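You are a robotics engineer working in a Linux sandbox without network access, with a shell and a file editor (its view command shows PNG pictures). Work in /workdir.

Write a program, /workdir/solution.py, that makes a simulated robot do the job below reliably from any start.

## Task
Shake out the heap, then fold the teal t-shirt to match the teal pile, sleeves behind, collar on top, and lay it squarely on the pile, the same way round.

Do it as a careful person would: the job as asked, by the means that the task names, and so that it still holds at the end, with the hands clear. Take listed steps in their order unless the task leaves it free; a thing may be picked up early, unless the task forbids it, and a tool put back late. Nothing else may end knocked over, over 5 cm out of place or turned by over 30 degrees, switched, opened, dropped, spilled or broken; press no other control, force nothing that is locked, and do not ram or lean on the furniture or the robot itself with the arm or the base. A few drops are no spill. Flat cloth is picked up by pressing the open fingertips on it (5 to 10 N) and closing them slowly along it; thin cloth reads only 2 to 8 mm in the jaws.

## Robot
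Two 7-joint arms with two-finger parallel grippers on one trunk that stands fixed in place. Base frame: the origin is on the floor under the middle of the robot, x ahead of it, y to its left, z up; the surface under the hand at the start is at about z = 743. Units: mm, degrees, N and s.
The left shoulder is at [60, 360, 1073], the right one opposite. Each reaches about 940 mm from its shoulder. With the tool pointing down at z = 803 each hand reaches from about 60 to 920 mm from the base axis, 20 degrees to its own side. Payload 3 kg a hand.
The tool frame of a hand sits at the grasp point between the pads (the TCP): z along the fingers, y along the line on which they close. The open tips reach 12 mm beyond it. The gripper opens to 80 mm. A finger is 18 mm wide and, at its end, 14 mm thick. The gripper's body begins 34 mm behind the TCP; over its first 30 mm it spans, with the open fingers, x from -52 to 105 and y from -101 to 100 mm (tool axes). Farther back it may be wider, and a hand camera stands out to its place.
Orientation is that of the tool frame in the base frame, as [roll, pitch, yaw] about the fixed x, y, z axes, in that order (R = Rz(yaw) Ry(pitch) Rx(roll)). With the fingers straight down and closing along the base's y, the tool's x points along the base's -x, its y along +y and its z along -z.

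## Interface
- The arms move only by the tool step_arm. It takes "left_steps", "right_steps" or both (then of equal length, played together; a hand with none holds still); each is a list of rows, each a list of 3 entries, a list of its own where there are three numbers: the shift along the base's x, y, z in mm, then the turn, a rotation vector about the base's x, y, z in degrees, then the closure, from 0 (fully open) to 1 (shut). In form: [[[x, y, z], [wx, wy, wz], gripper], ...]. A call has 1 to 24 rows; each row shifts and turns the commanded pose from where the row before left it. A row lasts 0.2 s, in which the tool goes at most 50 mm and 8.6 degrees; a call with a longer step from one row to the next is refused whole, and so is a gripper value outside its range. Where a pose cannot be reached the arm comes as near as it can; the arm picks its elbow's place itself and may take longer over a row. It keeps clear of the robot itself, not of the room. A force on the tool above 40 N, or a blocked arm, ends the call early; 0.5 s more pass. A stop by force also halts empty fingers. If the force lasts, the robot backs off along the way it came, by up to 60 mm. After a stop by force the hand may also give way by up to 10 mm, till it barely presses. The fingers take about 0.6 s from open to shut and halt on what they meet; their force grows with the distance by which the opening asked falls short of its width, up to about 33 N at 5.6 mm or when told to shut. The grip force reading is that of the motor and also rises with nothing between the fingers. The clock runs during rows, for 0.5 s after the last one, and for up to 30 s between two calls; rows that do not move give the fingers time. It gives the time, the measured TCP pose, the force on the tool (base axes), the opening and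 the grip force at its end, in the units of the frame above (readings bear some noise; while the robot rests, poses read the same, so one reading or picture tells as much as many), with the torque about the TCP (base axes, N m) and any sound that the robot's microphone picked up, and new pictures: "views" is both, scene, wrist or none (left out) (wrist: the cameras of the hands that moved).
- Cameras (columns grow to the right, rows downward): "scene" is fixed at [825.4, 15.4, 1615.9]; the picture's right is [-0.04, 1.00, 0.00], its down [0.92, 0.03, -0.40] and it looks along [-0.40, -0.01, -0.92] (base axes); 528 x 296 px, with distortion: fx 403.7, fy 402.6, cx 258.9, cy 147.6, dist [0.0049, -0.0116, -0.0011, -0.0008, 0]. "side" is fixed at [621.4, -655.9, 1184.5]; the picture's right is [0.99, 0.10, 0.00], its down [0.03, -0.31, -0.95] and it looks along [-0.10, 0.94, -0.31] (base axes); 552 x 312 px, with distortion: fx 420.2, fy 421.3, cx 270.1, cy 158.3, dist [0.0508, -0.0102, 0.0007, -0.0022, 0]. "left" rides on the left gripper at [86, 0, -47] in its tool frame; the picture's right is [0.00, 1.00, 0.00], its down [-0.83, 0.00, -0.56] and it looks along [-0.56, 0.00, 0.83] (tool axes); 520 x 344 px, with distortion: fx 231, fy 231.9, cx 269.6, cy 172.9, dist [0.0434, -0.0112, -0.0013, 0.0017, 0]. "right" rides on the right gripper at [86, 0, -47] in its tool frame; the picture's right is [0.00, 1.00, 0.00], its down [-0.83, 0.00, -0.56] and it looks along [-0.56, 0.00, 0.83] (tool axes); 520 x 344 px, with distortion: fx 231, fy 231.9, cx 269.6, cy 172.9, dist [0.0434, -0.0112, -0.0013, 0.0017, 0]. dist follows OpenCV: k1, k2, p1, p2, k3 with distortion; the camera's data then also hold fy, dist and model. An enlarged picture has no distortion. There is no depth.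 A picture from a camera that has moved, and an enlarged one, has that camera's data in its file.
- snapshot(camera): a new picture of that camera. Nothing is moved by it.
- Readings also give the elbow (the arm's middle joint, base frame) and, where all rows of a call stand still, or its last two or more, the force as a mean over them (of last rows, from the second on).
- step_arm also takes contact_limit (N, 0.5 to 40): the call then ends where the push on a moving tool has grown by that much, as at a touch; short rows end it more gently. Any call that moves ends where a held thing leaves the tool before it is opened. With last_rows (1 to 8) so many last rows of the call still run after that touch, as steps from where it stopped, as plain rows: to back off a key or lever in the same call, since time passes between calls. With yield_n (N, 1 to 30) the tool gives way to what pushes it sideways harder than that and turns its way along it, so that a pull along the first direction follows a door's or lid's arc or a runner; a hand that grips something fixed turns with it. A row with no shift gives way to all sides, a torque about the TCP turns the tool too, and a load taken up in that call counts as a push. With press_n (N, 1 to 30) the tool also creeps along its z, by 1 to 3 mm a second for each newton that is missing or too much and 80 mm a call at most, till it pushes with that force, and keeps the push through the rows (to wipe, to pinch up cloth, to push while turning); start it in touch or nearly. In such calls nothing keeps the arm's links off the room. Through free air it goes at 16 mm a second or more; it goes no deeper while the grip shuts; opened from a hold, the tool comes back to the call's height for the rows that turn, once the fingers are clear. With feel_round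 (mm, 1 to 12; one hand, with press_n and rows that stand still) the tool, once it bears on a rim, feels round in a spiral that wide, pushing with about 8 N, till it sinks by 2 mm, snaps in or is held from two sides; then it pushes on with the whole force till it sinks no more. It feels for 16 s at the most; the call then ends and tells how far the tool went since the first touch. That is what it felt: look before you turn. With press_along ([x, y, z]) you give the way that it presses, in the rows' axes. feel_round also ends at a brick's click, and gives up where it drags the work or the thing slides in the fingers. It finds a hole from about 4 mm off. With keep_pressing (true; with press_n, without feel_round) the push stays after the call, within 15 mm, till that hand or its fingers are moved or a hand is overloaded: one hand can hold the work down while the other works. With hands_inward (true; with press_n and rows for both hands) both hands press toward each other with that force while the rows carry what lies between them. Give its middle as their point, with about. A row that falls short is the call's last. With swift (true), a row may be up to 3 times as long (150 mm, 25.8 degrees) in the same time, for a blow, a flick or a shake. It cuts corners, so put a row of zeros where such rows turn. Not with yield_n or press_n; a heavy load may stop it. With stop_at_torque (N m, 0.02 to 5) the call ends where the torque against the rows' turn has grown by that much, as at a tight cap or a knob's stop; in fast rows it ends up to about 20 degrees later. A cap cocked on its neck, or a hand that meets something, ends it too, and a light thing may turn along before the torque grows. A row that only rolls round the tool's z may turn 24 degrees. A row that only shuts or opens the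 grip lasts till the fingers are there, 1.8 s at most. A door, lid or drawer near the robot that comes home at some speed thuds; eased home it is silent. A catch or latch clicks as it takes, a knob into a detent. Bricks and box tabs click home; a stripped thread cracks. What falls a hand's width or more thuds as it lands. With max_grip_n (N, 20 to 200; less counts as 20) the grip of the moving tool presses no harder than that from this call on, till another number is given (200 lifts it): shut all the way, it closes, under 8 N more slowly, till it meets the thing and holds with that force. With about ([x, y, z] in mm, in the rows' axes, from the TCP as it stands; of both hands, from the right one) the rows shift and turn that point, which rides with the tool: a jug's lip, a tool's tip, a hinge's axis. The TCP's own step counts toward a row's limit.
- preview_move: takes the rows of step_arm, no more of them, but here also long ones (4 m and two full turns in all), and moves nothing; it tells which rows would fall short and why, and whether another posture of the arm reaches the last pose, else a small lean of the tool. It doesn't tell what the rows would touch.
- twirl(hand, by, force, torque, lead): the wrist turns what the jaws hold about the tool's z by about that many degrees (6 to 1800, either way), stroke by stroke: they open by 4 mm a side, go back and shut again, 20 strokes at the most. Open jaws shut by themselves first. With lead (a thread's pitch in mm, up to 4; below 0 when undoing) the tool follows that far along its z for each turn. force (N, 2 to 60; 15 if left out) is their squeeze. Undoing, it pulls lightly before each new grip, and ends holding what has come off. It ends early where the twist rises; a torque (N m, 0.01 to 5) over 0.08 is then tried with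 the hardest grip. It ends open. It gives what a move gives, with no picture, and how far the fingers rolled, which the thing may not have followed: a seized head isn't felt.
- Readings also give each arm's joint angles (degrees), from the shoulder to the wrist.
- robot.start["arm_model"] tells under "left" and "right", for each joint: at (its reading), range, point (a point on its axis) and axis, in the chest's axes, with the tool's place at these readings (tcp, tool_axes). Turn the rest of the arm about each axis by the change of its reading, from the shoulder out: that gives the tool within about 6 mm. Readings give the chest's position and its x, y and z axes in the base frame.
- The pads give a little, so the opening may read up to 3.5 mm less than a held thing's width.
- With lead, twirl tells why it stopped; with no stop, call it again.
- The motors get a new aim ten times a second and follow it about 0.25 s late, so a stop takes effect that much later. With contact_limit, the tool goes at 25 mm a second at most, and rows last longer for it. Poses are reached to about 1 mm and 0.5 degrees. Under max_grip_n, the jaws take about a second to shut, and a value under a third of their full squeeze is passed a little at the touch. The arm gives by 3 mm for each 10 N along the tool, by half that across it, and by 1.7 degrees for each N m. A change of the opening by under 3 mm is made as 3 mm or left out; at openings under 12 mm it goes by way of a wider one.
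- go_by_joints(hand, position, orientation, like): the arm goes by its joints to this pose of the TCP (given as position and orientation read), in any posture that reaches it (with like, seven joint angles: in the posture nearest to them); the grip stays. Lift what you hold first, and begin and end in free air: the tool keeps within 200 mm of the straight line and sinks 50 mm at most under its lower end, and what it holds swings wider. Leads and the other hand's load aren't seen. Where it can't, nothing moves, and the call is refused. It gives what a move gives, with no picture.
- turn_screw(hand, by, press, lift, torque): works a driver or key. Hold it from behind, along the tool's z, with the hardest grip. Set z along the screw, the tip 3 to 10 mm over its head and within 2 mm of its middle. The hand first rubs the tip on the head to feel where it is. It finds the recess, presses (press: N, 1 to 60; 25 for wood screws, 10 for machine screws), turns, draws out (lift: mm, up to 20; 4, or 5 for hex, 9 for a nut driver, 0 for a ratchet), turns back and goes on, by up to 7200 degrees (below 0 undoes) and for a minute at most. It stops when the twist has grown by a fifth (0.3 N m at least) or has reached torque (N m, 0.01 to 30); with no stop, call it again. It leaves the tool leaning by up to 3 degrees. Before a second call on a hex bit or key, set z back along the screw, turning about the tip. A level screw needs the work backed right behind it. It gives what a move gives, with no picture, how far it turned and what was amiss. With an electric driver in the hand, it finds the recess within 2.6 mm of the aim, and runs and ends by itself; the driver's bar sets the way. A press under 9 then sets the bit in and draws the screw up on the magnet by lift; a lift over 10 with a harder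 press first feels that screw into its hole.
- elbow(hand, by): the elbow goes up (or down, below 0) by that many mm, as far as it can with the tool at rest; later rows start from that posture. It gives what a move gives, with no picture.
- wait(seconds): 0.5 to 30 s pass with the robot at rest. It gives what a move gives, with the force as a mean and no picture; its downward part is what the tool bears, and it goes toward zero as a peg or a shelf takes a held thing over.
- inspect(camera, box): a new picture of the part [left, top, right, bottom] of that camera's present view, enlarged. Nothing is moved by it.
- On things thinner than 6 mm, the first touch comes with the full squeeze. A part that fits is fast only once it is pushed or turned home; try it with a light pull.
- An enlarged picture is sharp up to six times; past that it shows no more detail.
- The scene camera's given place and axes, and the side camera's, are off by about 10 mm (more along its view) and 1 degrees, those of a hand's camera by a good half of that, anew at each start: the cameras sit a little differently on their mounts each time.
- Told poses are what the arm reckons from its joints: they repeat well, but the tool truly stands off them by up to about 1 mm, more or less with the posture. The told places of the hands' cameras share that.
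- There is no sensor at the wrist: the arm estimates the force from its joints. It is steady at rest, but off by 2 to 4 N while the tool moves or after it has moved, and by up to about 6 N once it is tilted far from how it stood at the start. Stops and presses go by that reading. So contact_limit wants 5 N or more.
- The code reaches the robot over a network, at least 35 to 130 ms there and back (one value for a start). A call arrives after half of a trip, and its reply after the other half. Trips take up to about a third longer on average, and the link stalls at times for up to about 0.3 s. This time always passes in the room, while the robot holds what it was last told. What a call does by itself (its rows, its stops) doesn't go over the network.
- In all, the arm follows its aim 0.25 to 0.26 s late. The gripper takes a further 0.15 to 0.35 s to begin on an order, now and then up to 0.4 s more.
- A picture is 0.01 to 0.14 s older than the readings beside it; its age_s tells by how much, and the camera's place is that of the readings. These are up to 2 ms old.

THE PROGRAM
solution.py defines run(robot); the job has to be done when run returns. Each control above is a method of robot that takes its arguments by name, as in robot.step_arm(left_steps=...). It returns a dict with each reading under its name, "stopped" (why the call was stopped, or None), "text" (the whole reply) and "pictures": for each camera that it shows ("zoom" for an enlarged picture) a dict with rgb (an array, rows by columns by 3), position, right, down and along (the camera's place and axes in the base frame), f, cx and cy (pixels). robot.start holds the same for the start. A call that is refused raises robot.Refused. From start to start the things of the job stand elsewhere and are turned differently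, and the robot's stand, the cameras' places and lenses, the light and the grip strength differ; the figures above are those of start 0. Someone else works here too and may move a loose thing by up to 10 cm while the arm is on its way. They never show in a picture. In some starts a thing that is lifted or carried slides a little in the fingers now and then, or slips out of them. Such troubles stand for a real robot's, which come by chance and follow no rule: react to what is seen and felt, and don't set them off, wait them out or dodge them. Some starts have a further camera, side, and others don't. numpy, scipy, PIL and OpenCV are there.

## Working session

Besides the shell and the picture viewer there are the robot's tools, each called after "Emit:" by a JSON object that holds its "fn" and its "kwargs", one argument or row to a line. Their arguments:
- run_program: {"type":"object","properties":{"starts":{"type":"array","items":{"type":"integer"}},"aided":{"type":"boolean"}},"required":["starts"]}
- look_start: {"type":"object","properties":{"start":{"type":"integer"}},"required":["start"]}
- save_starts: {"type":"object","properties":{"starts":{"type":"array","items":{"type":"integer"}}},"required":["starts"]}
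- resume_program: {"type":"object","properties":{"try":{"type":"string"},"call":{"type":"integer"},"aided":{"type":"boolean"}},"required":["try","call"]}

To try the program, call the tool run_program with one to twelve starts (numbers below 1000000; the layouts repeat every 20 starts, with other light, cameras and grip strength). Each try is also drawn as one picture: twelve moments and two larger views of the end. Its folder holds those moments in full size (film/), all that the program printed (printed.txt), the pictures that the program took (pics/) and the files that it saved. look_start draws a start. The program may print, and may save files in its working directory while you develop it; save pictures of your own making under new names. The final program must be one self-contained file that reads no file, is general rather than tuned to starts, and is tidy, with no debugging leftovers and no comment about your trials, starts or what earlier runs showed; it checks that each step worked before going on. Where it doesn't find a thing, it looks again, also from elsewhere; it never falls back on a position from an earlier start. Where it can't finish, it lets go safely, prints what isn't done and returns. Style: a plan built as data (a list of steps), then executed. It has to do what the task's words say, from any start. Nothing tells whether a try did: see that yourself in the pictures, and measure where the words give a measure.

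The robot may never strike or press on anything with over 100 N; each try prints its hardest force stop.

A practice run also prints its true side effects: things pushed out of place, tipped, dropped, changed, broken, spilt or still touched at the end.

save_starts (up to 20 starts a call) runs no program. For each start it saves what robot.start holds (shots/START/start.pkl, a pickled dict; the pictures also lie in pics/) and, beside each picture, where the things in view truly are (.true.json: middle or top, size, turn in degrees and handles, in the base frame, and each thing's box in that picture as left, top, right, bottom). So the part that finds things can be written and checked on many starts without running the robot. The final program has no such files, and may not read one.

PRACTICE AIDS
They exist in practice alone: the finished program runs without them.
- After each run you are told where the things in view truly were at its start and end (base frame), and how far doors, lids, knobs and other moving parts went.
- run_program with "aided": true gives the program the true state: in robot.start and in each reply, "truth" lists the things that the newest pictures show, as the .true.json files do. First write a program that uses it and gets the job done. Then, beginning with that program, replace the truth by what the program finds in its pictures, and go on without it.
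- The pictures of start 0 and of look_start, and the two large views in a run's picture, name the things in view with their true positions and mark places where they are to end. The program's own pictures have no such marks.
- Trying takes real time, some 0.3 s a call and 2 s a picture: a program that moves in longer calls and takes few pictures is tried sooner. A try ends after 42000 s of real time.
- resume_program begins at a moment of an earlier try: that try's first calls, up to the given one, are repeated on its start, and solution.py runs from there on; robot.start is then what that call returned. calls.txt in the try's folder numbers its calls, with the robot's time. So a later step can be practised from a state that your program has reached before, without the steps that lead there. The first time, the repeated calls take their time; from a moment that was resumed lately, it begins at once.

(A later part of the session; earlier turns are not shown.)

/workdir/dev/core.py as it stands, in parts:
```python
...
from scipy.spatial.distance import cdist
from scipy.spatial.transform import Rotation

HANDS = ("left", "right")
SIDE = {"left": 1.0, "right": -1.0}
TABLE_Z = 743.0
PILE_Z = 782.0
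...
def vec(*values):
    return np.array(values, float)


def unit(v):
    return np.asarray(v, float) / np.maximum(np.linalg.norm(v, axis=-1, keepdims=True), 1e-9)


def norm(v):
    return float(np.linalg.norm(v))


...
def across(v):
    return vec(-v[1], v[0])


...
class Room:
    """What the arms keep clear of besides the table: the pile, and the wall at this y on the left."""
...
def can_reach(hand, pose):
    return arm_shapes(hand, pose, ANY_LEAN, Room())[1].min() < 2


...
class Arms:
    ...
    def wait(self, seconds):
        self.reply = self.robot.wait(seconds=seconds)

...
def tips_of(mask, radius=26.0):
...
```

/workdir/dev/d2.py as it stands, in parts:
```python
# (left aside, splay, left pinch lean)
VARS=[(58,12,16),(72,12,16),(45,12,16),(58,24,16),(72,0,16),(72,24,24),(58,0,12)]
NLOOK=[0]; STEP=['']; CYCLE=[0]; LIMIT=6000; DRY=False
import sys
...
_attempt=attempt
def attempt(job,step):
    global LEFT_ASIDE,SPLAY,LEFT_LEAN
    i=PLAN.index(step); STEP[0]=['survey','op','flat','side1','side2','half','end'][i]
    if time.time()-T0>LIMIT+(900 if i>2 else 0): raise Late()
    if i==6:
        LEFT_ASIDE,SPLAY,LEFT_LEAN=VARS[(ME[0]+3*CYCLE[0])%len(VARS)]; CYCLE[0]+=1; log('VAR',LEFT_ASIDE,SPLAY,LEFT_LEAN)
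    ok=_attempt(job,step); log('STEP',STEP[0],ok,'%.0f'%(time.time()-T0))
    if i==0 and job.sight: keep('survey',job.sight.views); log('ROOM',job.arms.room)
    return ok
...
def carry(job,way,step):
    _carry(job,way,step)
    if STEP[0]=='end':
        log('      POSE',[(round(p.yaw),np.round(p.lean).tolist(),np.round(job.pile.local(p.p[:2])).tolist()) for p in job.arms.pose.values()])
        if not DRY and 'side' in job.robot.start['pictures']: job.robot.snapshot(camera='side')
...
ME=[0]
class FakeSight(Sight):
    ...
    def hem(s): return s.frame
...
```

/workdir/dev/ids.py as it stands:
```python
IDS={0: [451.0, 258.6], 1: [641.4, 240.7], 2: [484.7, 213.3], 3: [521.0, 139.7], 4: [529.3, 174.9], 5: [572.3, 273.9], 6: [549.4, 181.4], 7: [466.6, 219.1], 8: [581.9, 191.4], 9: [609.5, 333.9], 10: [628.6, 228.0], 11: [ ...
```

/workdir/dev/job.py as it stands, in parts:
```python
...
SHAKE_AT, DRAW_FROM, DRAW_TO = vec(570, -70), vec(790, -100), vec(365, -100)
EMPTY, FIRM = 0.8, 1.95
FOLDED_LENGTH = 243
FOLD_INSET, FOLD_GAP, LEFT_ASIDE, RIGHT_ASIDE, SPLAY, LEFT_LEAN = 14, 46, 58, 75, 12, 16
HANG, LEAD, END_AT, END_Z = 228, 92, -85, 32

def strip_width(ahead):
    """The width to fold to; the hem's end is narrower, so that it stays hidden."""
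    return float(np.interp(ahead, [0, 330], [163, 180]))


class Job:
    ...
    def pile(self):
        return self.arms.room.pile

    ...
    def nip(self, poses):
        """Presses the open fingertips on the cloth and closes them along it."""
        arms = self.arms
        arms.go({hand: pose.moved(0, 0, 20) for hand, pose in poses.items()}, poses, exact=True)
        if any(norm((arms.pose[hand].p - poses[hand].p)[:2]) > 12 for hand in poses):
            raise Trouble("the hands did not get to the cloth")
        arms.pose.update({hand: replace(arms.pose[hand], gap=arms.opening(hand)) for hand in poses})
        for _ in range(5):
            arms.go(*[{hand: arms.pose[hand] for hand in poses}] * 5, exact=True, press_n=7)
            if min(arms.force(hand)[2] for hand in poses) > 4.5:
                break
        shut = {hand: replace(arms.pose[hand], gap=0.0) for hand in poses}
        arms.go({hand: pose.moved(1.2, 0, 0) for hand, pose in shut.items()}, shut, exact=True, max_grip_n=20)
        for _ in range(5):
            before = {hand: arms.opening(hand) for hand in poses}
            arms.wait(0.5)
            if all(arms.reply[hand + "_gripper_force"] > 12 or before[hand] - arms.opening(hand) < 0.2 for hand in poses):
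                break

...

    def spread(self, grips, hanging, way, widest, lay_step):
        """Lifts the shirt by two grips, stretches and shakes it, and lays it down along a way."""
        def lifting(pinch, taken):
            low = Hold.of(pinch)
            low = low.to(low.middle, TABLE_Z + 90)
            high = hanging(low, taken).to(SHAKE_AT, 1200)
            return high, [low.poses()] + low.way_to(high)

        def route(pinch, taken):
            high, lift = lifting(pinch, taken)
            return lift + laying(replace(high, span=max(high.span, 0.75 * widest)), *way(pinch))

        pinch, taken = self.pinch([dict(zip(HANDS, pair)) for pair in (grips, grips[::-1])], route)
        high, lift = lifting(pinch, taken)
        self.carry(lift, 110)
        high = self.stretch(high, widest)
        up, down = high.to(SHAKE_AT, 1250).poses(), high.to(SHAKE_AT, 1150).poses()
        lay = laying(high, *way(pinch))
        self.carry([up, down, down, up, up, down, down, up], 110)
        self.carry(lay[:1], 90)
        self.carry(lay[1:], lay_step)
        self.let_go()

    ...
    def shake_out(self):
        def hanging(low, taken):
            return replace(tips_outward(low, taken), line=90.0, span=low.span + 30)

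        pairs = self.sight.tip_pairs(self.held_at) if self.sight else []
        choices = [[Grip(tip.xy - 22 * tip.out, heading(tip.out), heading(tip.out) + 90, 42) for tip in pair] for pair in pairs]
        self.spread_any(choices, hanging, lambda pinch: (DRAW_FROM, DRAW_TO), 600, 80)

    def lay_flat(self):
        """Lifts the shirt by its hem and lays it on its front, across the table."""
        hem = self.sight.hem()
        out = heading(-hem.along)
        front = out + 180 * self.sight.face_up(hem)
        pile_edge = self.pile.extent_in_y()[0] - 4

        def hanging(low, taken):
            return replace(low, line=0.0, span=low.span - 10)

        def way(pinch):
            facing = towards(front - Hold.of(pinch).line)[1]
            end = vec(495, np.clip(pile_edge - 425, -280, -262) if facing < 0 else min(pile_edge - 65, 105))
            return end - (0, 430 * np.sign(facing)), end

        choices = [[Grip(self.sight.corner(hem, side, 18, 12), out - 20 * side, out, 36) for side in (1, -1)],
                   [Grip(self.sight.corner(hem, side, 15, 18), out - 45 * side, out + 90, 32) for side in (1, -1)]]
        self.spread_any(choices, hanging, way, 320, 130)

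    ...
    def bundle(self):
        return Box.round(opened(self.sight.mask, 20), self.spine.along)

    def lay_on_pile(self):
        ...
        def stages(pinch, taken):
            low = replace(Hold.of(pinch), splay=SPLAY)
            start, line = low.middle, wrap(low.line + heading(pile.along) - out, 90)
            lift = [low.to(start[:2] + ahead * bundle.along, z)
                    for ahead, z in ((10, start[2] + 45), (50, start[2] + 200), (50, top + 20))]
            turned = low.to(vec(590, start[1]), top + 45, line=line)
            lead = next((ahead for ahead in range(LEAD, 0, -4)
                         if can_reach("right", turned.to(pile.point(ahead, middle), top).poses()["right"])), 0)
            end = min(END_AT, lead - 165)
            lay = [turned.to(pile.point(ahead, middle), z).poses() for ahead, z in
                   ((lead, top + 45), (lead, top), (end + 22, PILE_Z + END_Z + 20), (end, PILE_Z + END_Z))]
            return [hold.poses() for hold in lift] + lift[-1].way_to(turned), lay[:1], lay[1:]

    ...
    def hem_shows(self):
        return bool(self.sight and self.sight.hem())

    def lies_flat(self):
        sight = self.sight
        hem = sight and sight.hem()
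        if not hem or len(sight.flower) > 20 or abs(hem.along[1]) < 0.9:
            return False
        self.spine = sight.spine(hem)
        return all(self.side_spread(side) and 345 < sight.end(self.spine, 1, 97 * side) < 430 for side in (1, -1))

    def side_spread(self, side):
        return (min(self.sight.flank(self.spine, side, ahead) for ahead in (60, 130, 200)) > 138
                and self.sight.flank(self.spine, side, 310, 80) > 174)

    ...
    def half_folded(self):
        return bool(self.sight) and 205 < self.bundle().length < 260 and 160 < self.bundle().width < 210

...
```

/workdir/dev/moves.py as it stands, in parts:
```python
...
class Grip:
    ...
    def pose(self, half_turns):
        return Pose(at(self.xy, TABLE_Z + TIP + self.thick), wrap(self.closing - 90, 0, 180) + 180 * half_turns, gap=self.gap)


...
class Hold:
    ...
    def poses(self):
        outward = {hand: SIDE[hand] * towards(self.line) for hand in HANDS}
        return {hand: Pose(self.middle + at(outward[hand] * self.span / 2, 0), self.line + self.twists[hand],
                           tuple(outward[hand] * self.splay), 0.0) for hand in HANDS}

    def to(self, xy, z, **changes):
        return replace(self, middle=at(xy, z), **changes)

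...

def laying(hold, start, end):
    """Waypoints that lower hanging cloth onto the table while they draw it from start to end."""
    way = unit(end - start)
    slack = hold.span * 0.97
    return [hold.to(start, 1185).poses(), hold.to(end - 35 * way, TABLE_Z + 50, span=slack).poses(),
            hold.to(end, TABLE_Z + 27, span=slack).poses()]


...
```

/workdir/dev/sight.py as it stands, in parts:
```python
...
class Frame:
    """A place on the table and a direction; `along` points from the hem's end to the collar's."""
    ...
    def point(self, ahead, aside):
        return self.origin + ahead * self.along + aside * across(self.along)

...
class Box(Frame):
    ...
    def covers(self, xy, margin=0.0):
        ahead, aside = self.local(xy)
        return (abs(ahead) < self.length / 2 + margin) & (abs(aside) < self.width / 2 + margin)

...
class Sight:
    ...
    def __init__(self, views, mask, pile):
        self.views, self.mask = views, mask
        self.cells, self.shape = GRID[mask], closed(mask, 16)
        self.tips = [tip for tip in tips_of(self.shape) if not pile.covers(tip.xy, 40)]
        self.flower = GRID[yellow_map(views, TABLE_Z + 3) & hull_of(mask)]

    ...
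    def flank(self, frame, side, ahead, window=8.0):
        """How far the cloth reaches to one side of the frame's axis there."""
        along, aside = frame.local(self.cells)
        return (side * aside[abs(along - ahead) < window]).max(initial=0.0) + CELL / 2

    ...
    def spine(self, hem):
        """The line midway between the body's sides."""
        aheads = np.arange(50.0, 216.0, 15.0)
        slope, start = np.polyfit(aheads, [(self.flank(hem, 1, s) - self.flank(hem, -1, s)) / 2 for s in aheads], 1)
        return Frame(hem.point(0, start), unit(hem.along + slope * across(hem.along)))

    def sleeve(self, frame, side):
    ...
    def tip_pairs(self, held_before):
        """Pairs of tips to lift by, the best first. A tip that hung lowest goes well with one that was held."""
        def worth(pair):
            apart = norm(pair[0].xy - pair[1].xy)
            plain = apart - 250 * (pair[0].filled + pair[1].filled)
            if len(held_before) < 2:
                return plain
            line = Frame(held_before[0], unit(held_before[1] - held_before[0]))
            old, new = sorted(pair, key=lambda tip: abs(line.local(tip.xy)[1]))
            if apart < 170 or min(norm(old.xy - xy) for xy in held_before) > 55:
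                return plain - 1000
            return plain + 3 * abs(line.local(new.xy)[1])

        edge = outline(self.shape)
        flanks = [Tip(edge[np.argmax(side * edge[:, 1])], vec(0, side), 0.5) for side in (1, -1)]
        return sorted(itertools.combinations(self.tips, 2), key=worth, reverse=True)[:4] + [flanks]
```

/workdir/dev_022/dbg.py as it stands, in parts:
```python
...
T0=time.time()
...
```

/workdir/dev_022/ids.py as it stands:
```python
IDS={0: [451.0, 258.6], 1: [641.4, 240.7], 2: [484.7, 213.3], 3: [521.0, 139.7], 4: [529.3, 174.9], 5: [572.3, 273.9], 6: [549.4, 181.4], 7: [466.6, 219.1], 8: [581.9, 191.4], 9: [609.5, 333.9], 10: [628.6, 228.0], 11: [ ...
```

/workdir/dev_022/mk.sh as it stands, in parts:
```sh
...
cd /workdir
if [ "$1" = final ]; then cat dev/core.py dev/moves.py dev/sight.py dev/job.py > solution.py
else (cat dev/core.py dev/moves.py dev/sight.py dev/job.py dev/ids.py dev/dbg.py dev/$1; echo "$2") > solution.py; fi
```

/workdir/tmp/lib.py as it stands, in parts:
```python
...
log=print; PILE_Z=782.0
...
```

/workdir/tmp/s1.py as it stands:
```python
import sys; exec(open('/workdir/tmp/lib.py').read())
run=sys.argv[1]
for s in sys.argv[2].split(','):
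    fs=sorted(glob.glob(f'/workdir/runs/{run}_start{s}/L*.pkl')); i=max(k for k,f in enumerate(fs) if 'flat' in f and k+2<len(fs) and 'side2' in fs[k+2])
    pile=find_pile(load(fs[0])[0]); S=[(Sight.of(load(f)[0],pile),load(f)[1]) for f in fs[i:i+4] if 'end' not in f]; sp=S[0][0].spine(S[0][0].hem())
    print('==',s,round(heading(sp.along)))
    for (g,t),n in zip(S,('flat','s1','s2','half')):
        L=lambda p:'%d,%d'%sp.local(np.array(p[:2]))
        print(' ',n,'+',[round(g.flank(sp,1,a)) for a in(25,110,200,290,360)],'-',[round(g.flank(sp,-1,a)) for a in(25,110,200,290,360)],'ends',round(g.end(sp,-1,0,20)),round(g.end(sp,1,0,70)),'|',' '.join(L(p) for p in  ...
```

View /workdir/v/t.png

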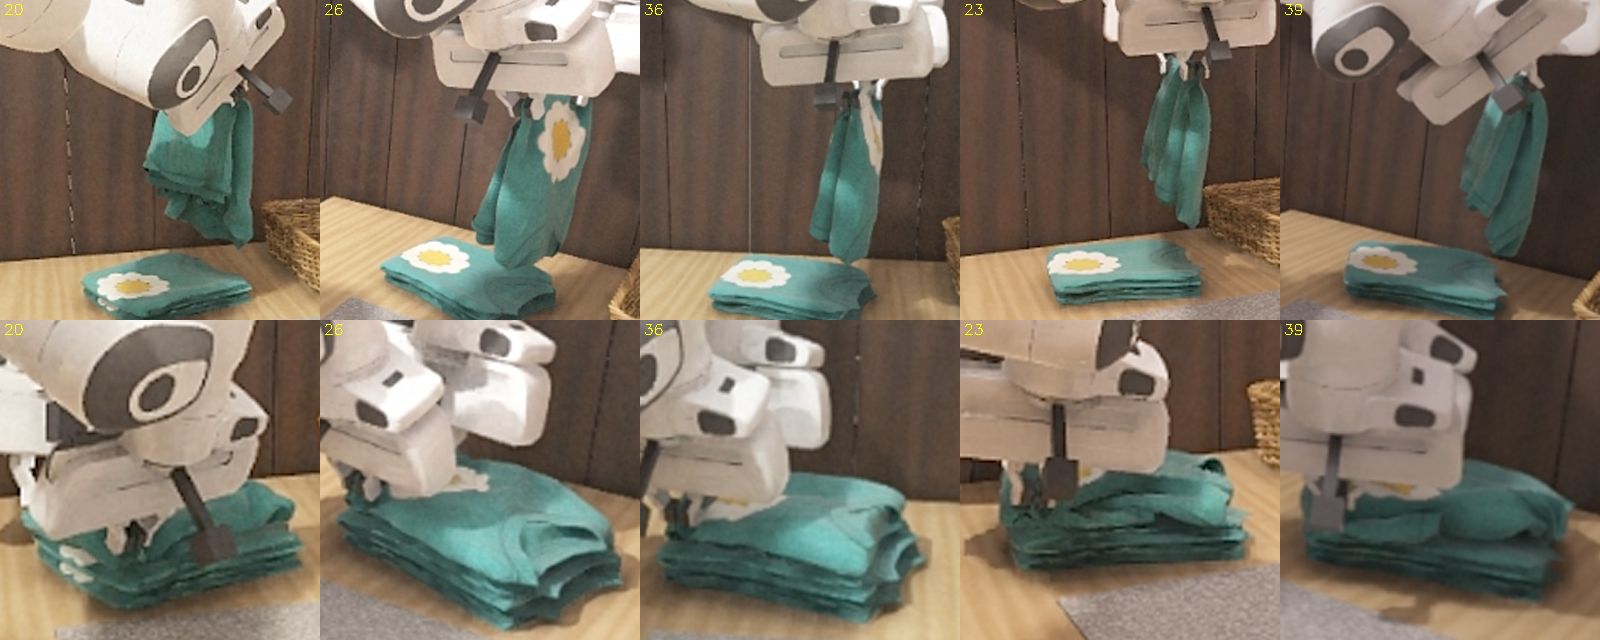

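```bash
cd /workdir; cat > tmp/ed.py <<'E'
def sub(f,pairs):
    s=open('/workdir/'+f).read()
    for a,b in pairs:
        assert s.count(a)==1,(f,a,s.count(a)); s=s.replace(a,b)
    open('/workdir/'+f,'w').write(s)
E
python3 - <<'E'
exec(open('tmp/ed.py').read())
sub('dev/core.py',[('ANY_LEAN, Room())[1].min() < 2','ANY_LEAN, Room())[1].min() < 8'),('from scipy.spatial.transform import Rotation\n','from scipy.spatial.transform import Rotation\nfrom scipy.stats import theilslopes\n')])
sub('dev/moves.py',[
('''def laying(hold, start, end):
    """Waypoints that lower hanging cloth onto the table while they draw it from start to end."""
    way = unit(end - start)
    slack = hold.span * 0.97
    return [hold.to(start, 1185).poses(), hold.to(end - 35 * way, TABLE_Z + 50, span=slack).poses(),
            hold.to(end, TABLE_Z + 27, span=slack).poses()]
''','''def laying(hold, start, end, top=1185.0, bow=1.0, count=7):
    """Waypoints that lower hanging cloth onto the table while they draw it from start to end. With a bow above 1
    the hands run ahead before they sink, which keeps the trailing end straight."""
    way, low = end - start - 35 * unit(end - start), TABLE_Z + 50
    holds = [hold.to(start + t * way, top + (low - top) * t ** bow, span=hold.span * (1 - 0.03 * t))
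             for t in np.arange(1, count + 1) / count]
    return [hold.poses() for hold in [hold.to(start, 1185)] + holds + [holds[-1].to(end, TABLE_Z + 27)]]
''')])
sub('dev/sight.py',[
('''        aheads = np.arange(50.0, 216.0, 15.0)
        slope, start = np.polyfit(aheads, [(self.flank(hem, 1, s) - self.flank(hem, -1, s)) / 2 for s in aheads], 1)
        return Frame(hem.point(0, start), unit(hem.along + slope * across(hem.along)))
''','''        aheads = np.arange(30.0, 200.0, 8.0)
        middles = [(self.flank(hem, 1, s, 4) - self.flank(hem, -1, s, 4)) / 2 for s in aheads]
        slope, start = theilslopes(middles, aheads, method="joint")[:2]
        return Frame(hem.point(0, start), unit(hem.along + slope * across(hem.along)))
'''),
('''        self.tips = [tip for tip in tips_of(self.shape) if not pile.covers(tip.xy, 40)]
''','''        self.pile, self.tips = pile, tips_of(self.shape)
'''),
('''        return sorted(itertools.combinations(self.tips, 2), key=worth, reverse=True)[:4] + [flanks]
''','''        pairs = sorted(itertools.combinations(filter(self.in_the_open, self.tips), 2), key=worth, reverse=True)
        return pairs[:4] + [flanks] * all(map(self.in_the_open, flanks))

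    def in_the_open(self, tip):
        return tip.xy[0] < 860 and -420 < tip.xy[1] < self.pile.origin[1] - 70 and not self.pile.covers(tip.xy, 25)
'''),
])
sub('dev/job.py',[
('FOLDED_LENGTH = 243','FOLDED_LENGTH = 238\nBOW, COUNT, SETTLE = 1.6, 7, 0'),
('LEFT_ASIDE, RIGHT_ASIDE, SPLAY, LEFT_LEAN = 14, 46, 58, 75, 12, 16','LEFT_ASIDE, RIGHT_ASIDE, SPLAY, LEFT_LEAN = 14, 46, 68, 72, 12, 16'),
('HANG, LEAD, END_AT, END_Z = 228, 92, -85, 32','HANG, LEAD, END_AT, END_Z = 206, 92, -84, 32'),
('[163, 180]','[170, 188]'),
('''        if any(norm((arms.pose[hand].p - poses[hand].p)[:2]) > 12 for hand in poses):''','''        if any(norm((arms.pose[hand].p - poses[hand].p) * (1, 1, 0.4)) > 12 for hand in poses):'''),
('def spread(self, grips, hanging, way, widest, lay_step):','def spread(self, grips, hanging, way, widest):'),
('''            return lift + laying(replace(high, span=max(high.span, 0.75 * widest)), *way(pinch))''','''            return lift + laying(replace(high, span=max(high.span, 0.75 * widest)), *way(pinch))[::2]'''),
('''        self.carry(lay[1:], lay_step)
''','''        if SETTLE and widest < 400:
            self.arms.wait(SETTLE)
        self.carry(lay[1:], 149)
'''),
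('(DRAW_FROM, DRAW_TO), 600, 80)','(DRAW_FROM, DRAW_TO), 600)'),
('''            return end - (0, 430 * np.sign(facing)), end
''','''            return end - (0, 430 * np.sign(facing)), end, 1150, BOW, COUNT
'''),
('hanging, way, 320, 130)','hanging, way, 320)'),
('''            lift = [low.to(start[:2] + ahead * bundle.along, z)
                    for ahead, z in ((10, start[2] + 45), (50, start[2] + 200), (50, top + 20))]
            turned = low.to(vec(590, start[1]), top + 45, line=line)
            lead = next((ahead for ahead in range(LEAD, 0, -4)
                         if can_reach("right", turned.to(pile.point(ahead, middle), top).poses()["right"])), 0)
            end = min(END_AT, lead - 165)
            lay = [turned.to(pile.point(ahead, middle), z).poses() for ahead, z in
                   ((lead, top + 45), (lead, top), (end + 22, PILE_Z + END_Z + 20), (end, PILE_Z + END_Z))]
''','''            lift = [low.to(start[:2] + ahead * bundle.along + (outward, 0), z)
                    for ahead, outward, z in ((10, 0, start[2] + 45), (50, 20, start[2] + 175), (50, 90, top + 40))]
            turned = low.to(vec(610, start[1]), top + 55, line=line)
            landing = middle / 2 + 4
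            lead = next((ahead for ahead in range(LEAD, 0, -4)
                         if can_reach("right", turned.to(pile.point(ahead, landing), top).poses()["right"])), 0)
            end = max(min(END_AT, lead - 168), END_AT - 12)
            lay = [turned.to(pile.point(ahead, aside), z).poses() for ahead, aside, z in
                   ((lead - 12, landing, top + 55), (lead, landing, top + 25), (lead, landing, top),
                    (end + 22, middle, PILE_Z + END_Z + 20), (end, middle, PILE_Z + END_Z))]
'''),
('205 < self.bundle().length < 260','198 < self.bundle().length < 250'),
('''        return all(self.side_spread(side) and 345 < sight.end(self.spine, 1, 97 * side) < 430 for side in (1, -1))''',
'''        return all(self.side_spread(side) and 372 < sight.end(self.spine, 1, 97 * side) < 430
                   and sight.end(self.spine, 1, 50 * side, 16) > 398 for side in (1, -1))'''),
])
sub('dev/d2.py',[
('''# (left aside, splay, left pinch lean)
VARS=[(58,12,16),(72,12,16),(45,12,16),(58,24,16),(72,0,16),(72,24,24),(58,0,12)]''',
'''VARS=[(68,72,206,92,32),(60,62,206,92,38),(68,72,196,92,32),(68,72,206,104,38),(60,62,196,84,26)]
FLATS=[(1.6,5,0),(1.6,8,0),(1.3,6,0),(2.0,7,0),(1.6,6,1),(1.0,6,1),(1.3,8,1),(2.0,9,1)]; NFLAT=[0]'''),
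('global LEFT_ASIDE,SPLAY,LEFT_LEAN','global LEFT_ASIDE,RIGHT_ASIDE,HANG,LEAD,END_Z,BOW,COUNT,SETTLE'),
("LEFT_ASIDE,SPLAY,LEFT_LEAN=VARS[(ME[0]+3*CYCLE[0])%len(VARS)]; CYCLE[0]+=1; log('VAR',LEFT_ASIDE,SPLAY,LEFT_LEAN)",
 "v=VARS[(ME[0]+3*CYCLE[0])%len(VARS)]; LEFT_ASIDE,RIGHT_ASIDE,HANG,LEAD,END_Z=v; CYCLE[0]+=1; log('VAR',*v)"),
('''    ok=_attempt(job,step); log(''','''    while i==2:
        BOW,COUNT,SETTLE=FLATS[(ME[0]+3*NFLAT[0])%8]; NFLAT[0]+=1; log('FLAT',BOW,COUNT,SETTLE)
        ok=_attempt(job,step); log('STEP',STEP[0],ok,'%.0f'%(time.time()-T0))
        if not job.hem_shows() or ok and (NFLAT[0]>=4 or time.time()-T0>3200) or time.time()-T0>LIMIT: return ok
    ok=_attempt(job,step); log('''),
('LIMIT=6000','LIMIT=6200'),
])
E
bash dev/mk.sh d2.py; python3 tmp/m2.py 0,1,2,9,14,15,18,19 ev | sed 's/\[(\[[^]]*\],-\?[0-9]*),(\[[^]]*\],-\?[0-9]*)\]//'; bash dev/mk.sh d2.py "DRY=True"; timeout 500 python3 tmp/m.py 2 2>&1 | tail -2 | cut -c1-400;  python3 tmp/s1.py 023 24,28,29,39 | grep '==\|flat'
```

```text
0 1 13.3[(-180,[16,-0]),(0,[-15,0])] | [(-65,[-5,11],[-177,-305]),(115,[5,-11],[-177,-445])] | [(-65,[3,11],[64,73]),(115,[-35,-35],[64,-67])] | [(-65,[3,19],[-92,68]),(115,[5,-11],[-92,-72])]
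0 -1 13.3[(0,[-16,0]),(180,[25,-0])] | [(-65,[-5,11],[-172,-296]),(115,[5,-11],[-172,-436])] | [(-65,[3,11],[64,73]),(115,[-27,-43],[64,-67])] | [(-65,[3,19],[-92,68]),(115,[5,-11],[-92,-72])]
1 1 0.4[(-180,[16,-0]),(0,[-15,0])] | [(-95,[1,12],[39,-292]),(85,[-1,-12],[39,-432])] | [(-95,[1,12],[80,73]),(85,[-9,-20],[80,-67])] | [(-95,[9,12],[-84,68]),(85,[-1,-12],[-84,-72])]
1 -1 0.4[(0,[-16,0]),(180,[25,-0])] | [(-95,[1,12],[38,-282]),(85,[-1,-12],[38,-422])] | [(-95,[1,12],[80,73]),(85,[-9,-20],[80,-67])] | [(-95,[9,12],[-84,68]),(85,[-1,-12],[-84,-72])]
2 1 11.7[(-180,[16,-0]),(0,[-15,0])] | [(-66,[-5,11],[-184,-265]),(114,[5,-11],[-184,-405])] | [(-66,[-5,11],[72,73]),(114,[-35,-35],[72,-67])] | [(-66,[3,11],[-84,68]),(114,[5,-11],[-84,-72])]
2 -1 11.7[(0,[-16,0]),(180,[25,-0])] | [(-66,[-5,11],[-182,-261]),(114,[5,-11],[-182,-401])] | [(-66,[-5,11],[72,73]),(114,[-35,-35],[72,-67])] | [(-66,[3,11],[-84,68]),(114,[5,-11],[-84,-72])]
9 1 14.5[(-180,[16,-0]),(0,[-15,0])] | [(-96,[1,12],[9,-391]),(84,[-1,-12],[9,-529])] | [(-96,[1,4],[56,71]),(84,[-33,-36],[56,-66])] | [(-96,[1,-4],[-96,66]),(84,[-1,-28],[-96,-72])]
9 -1 14.5[(0,[-16,0]),(180,[25,-0])] | [(-96,[1,12],[8,-381]),(84,[-1,-12],[8,-519])] | [(-96,[1,4],[56,71]),(84,[-33,-44],[56,-66])] | [(-96,[1,-4],[-96,66]),(84,[-1,-28],[-96,-72])]
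14 1 0[(-180,[16,-0]),(0,[-20,0])] | [(-112,[4,11],[138,-344]),(68,[-4,-11],[138,-454])] | [(-112,[4,11],[80,51]),(68,[-20,-27],[80,-59])] | [(-112,[4,-5],[-84,38]),(68,[12,-27],[-84,-72])]
14 -1 12.1[(0,[-16,0]),(180,[25,-0])] | [(-112,[4,11],[134,-334]),(68,[-4,-11],[134,-444])] | [(-112,[4,11],[80,51]),(68,[-20,-27],[80,-59])] | [(-112,[4,-5],[-84,38]),(68,[12,-27],[-84,-72])]
15 1 9.9[(-180,[16,-0]),(0,[-20,0])] | [(-75,[-3,12],[-135,-333]),(105,[3,-12],[-135,-451])] | [(-75,[-3,-4],[56,56]),(105,[-29,-44],[56,-61])] | [(-75,[5,12],[-96,46]),(105,[3,-12],[-96,-72])]
15 -1 9.9[(0,[-16,0]),(180,[25,-0])] | [(-75,[-3,12],[-133,-323]),(105,[3,-12],[-133,-441])] | [(-75,[-3,-4],[56,56]),(105,[-29,-44],[56,-61])] | [(-75,[5,12],[-96,46]),(105,[3,-12],[-96,-72])]
18 1 2.2[(-180,[16,-0]),(0,[-20,0])] | [(-86,[-1,12],[-5,-389]),(94,[1,-12],[-5,-499])] | [(-86,[-1,-20],[80,50]),(94,[-15,-44],[80,-59])] | [(-86,[7,4],[-84,38]),(94,[9,-20],[-84,-72])]
18 -1 12.1[(0,[-16,0]),(180,[25,-0])] | [(-86,[-1,12],[-4,-379]),(94,[1,-12],[-4,-489])] | [(-86,[-1,-20],[80,50]),(94,[-15,-44],[80,-60])] | [(-86,[7,4],[-84,38]),(94,[9,-20],[-84,-72])]
19 1 6.7[(-180,[16,-0]),(0,[-20,0])] | [(-67,[-5,11],[-146,-311]),(113,[5,-11],[-146,-431])] | [(-67,[3,-5],[80,58]),(113,[-27,-43],[80,-62])] | [(-67,[3,19],[-84,48]),(113,[5,-11],[-84,-72])]
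19 -1 6.7[(0,[-16,0]),(180,[25,-0])] | [(-67,[-5,19],[-142,-302]),(113,[5,-11],[-142,-422])] | [(-67,[3,-5],[80,58]),(113,[-27,-43],[80,-62])] | [(-67,[3,19],[-84,48]),(113,[5,-11],[-84,-72])]
2 319.7500000000003 15.718266010284424
[]
== 24 -92
  flat + [156, 157, 159, 235, 146] - [160, 157, 158, 225, 66] ends -12 380 | 16,-165 -10,153 283,220 292,-208 355,20
== 28 -92
  flat + [154, 158, 160, 246, 156] - [162, 158, 159, 230, 150] ends -8 407 | 12,-166 10,149 295,234 285,-212 395,9
== 29 -93
  flat + [160, 158, 158, 215, 207] - [162, 158, 159, 210, 187] ends -6 409 | 8,-155 5,154 319,231 320,-204 390,22
== 39 -91
  flat + [161, 161, 159, 208, 167] - [162, 161, 159, 225, 155] ends -5 390 | 15,-164 7,153 312,214 323,-224 369,12
```

```bash
cd /workdir; ls; ls dev tmp; wc -l dev/*.py; cat dev/mk.sh
```

```text
dev
dev_022
log.txt
pics
runs
sheet0.py
shots
solution.py
start0
tmp
v
dev:
b1.py
b2.py
b3.py
base.py
c1.py
cal0.py
core.py
core_old.py
d1.py
d2.py
dbg.py
e1.py
e2.py
e3.py
ids.py
job.py
mk.sh
mock.py
moves.py
old
sight.py
sol_b1.py
t1.py
t2.py
top.py

tmp:
L01_pile.pkl
L02_survey.pkl
L03_op.pkl
L04_op.pkl
L05_op.pkl
L06_op.pkl
L07_op.pkl
L08_op.pkl
L09_op.pkl
L10_op.pkl
L11_op.pkl
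L12_op.pkl
a_left.pkl
a_right.pkl
b_left.pkl
b_right.pkl
c.py
c2.py
c3.py
d.py
e.py
ed.py
en.py
f.py
g.py
g2.py
h.py
h2.py
h3.py
h4.py
h5.py
j.py
k.py
k2.py
lib.py
log.txt
m.py
m2.py
o.py
p.py
q.py
s0_left.pkl
s0_right.pkl
s1.py
s1_left.pkl
s1_right.pkl
s2.py
s2_left.pkl
s2_right.pkl
sw.py
tr.py
tr2.py
w.py
x.py
z.py
   110 dev/b1.py
   116 dev/b2.py
   131 dev/b3.py
    46 dev/base.py
   119 dev/c1.py
    79 dev/cal0.py
   428 dev/core.py
   354 dev/core_old.py
   116 dev/d1.py
    75 dev/d2.py
    33 dev/dbg.py
    15 dev/e1.py
    41 dev/e2.py
    28 dev/e3.py
     1 dev/ids.py
   399 dev/job.py
    30 dev/mock.py
   102 dev/moves.py
   195 dev/sight.py
   496 dev/sol_b1.py
    33 dev/t1.py
    21 dev/t2.py
    34 dev/top.py
  3002 total
#!/bin/bash
# usage: mk.sh main.py [extra line]   |   mk.sh final
cd /workdir
if [ "$1" = final ]; then cat dev/core.py dev/moves.py dev/sight.py dev/job.py > solution.py
else (cat dev/core.py dev/moves.py dev/sight.py dev/job.py dev/ids.py dev/dbg.py dev/$1; echo "$2") > solution.py; fi
```

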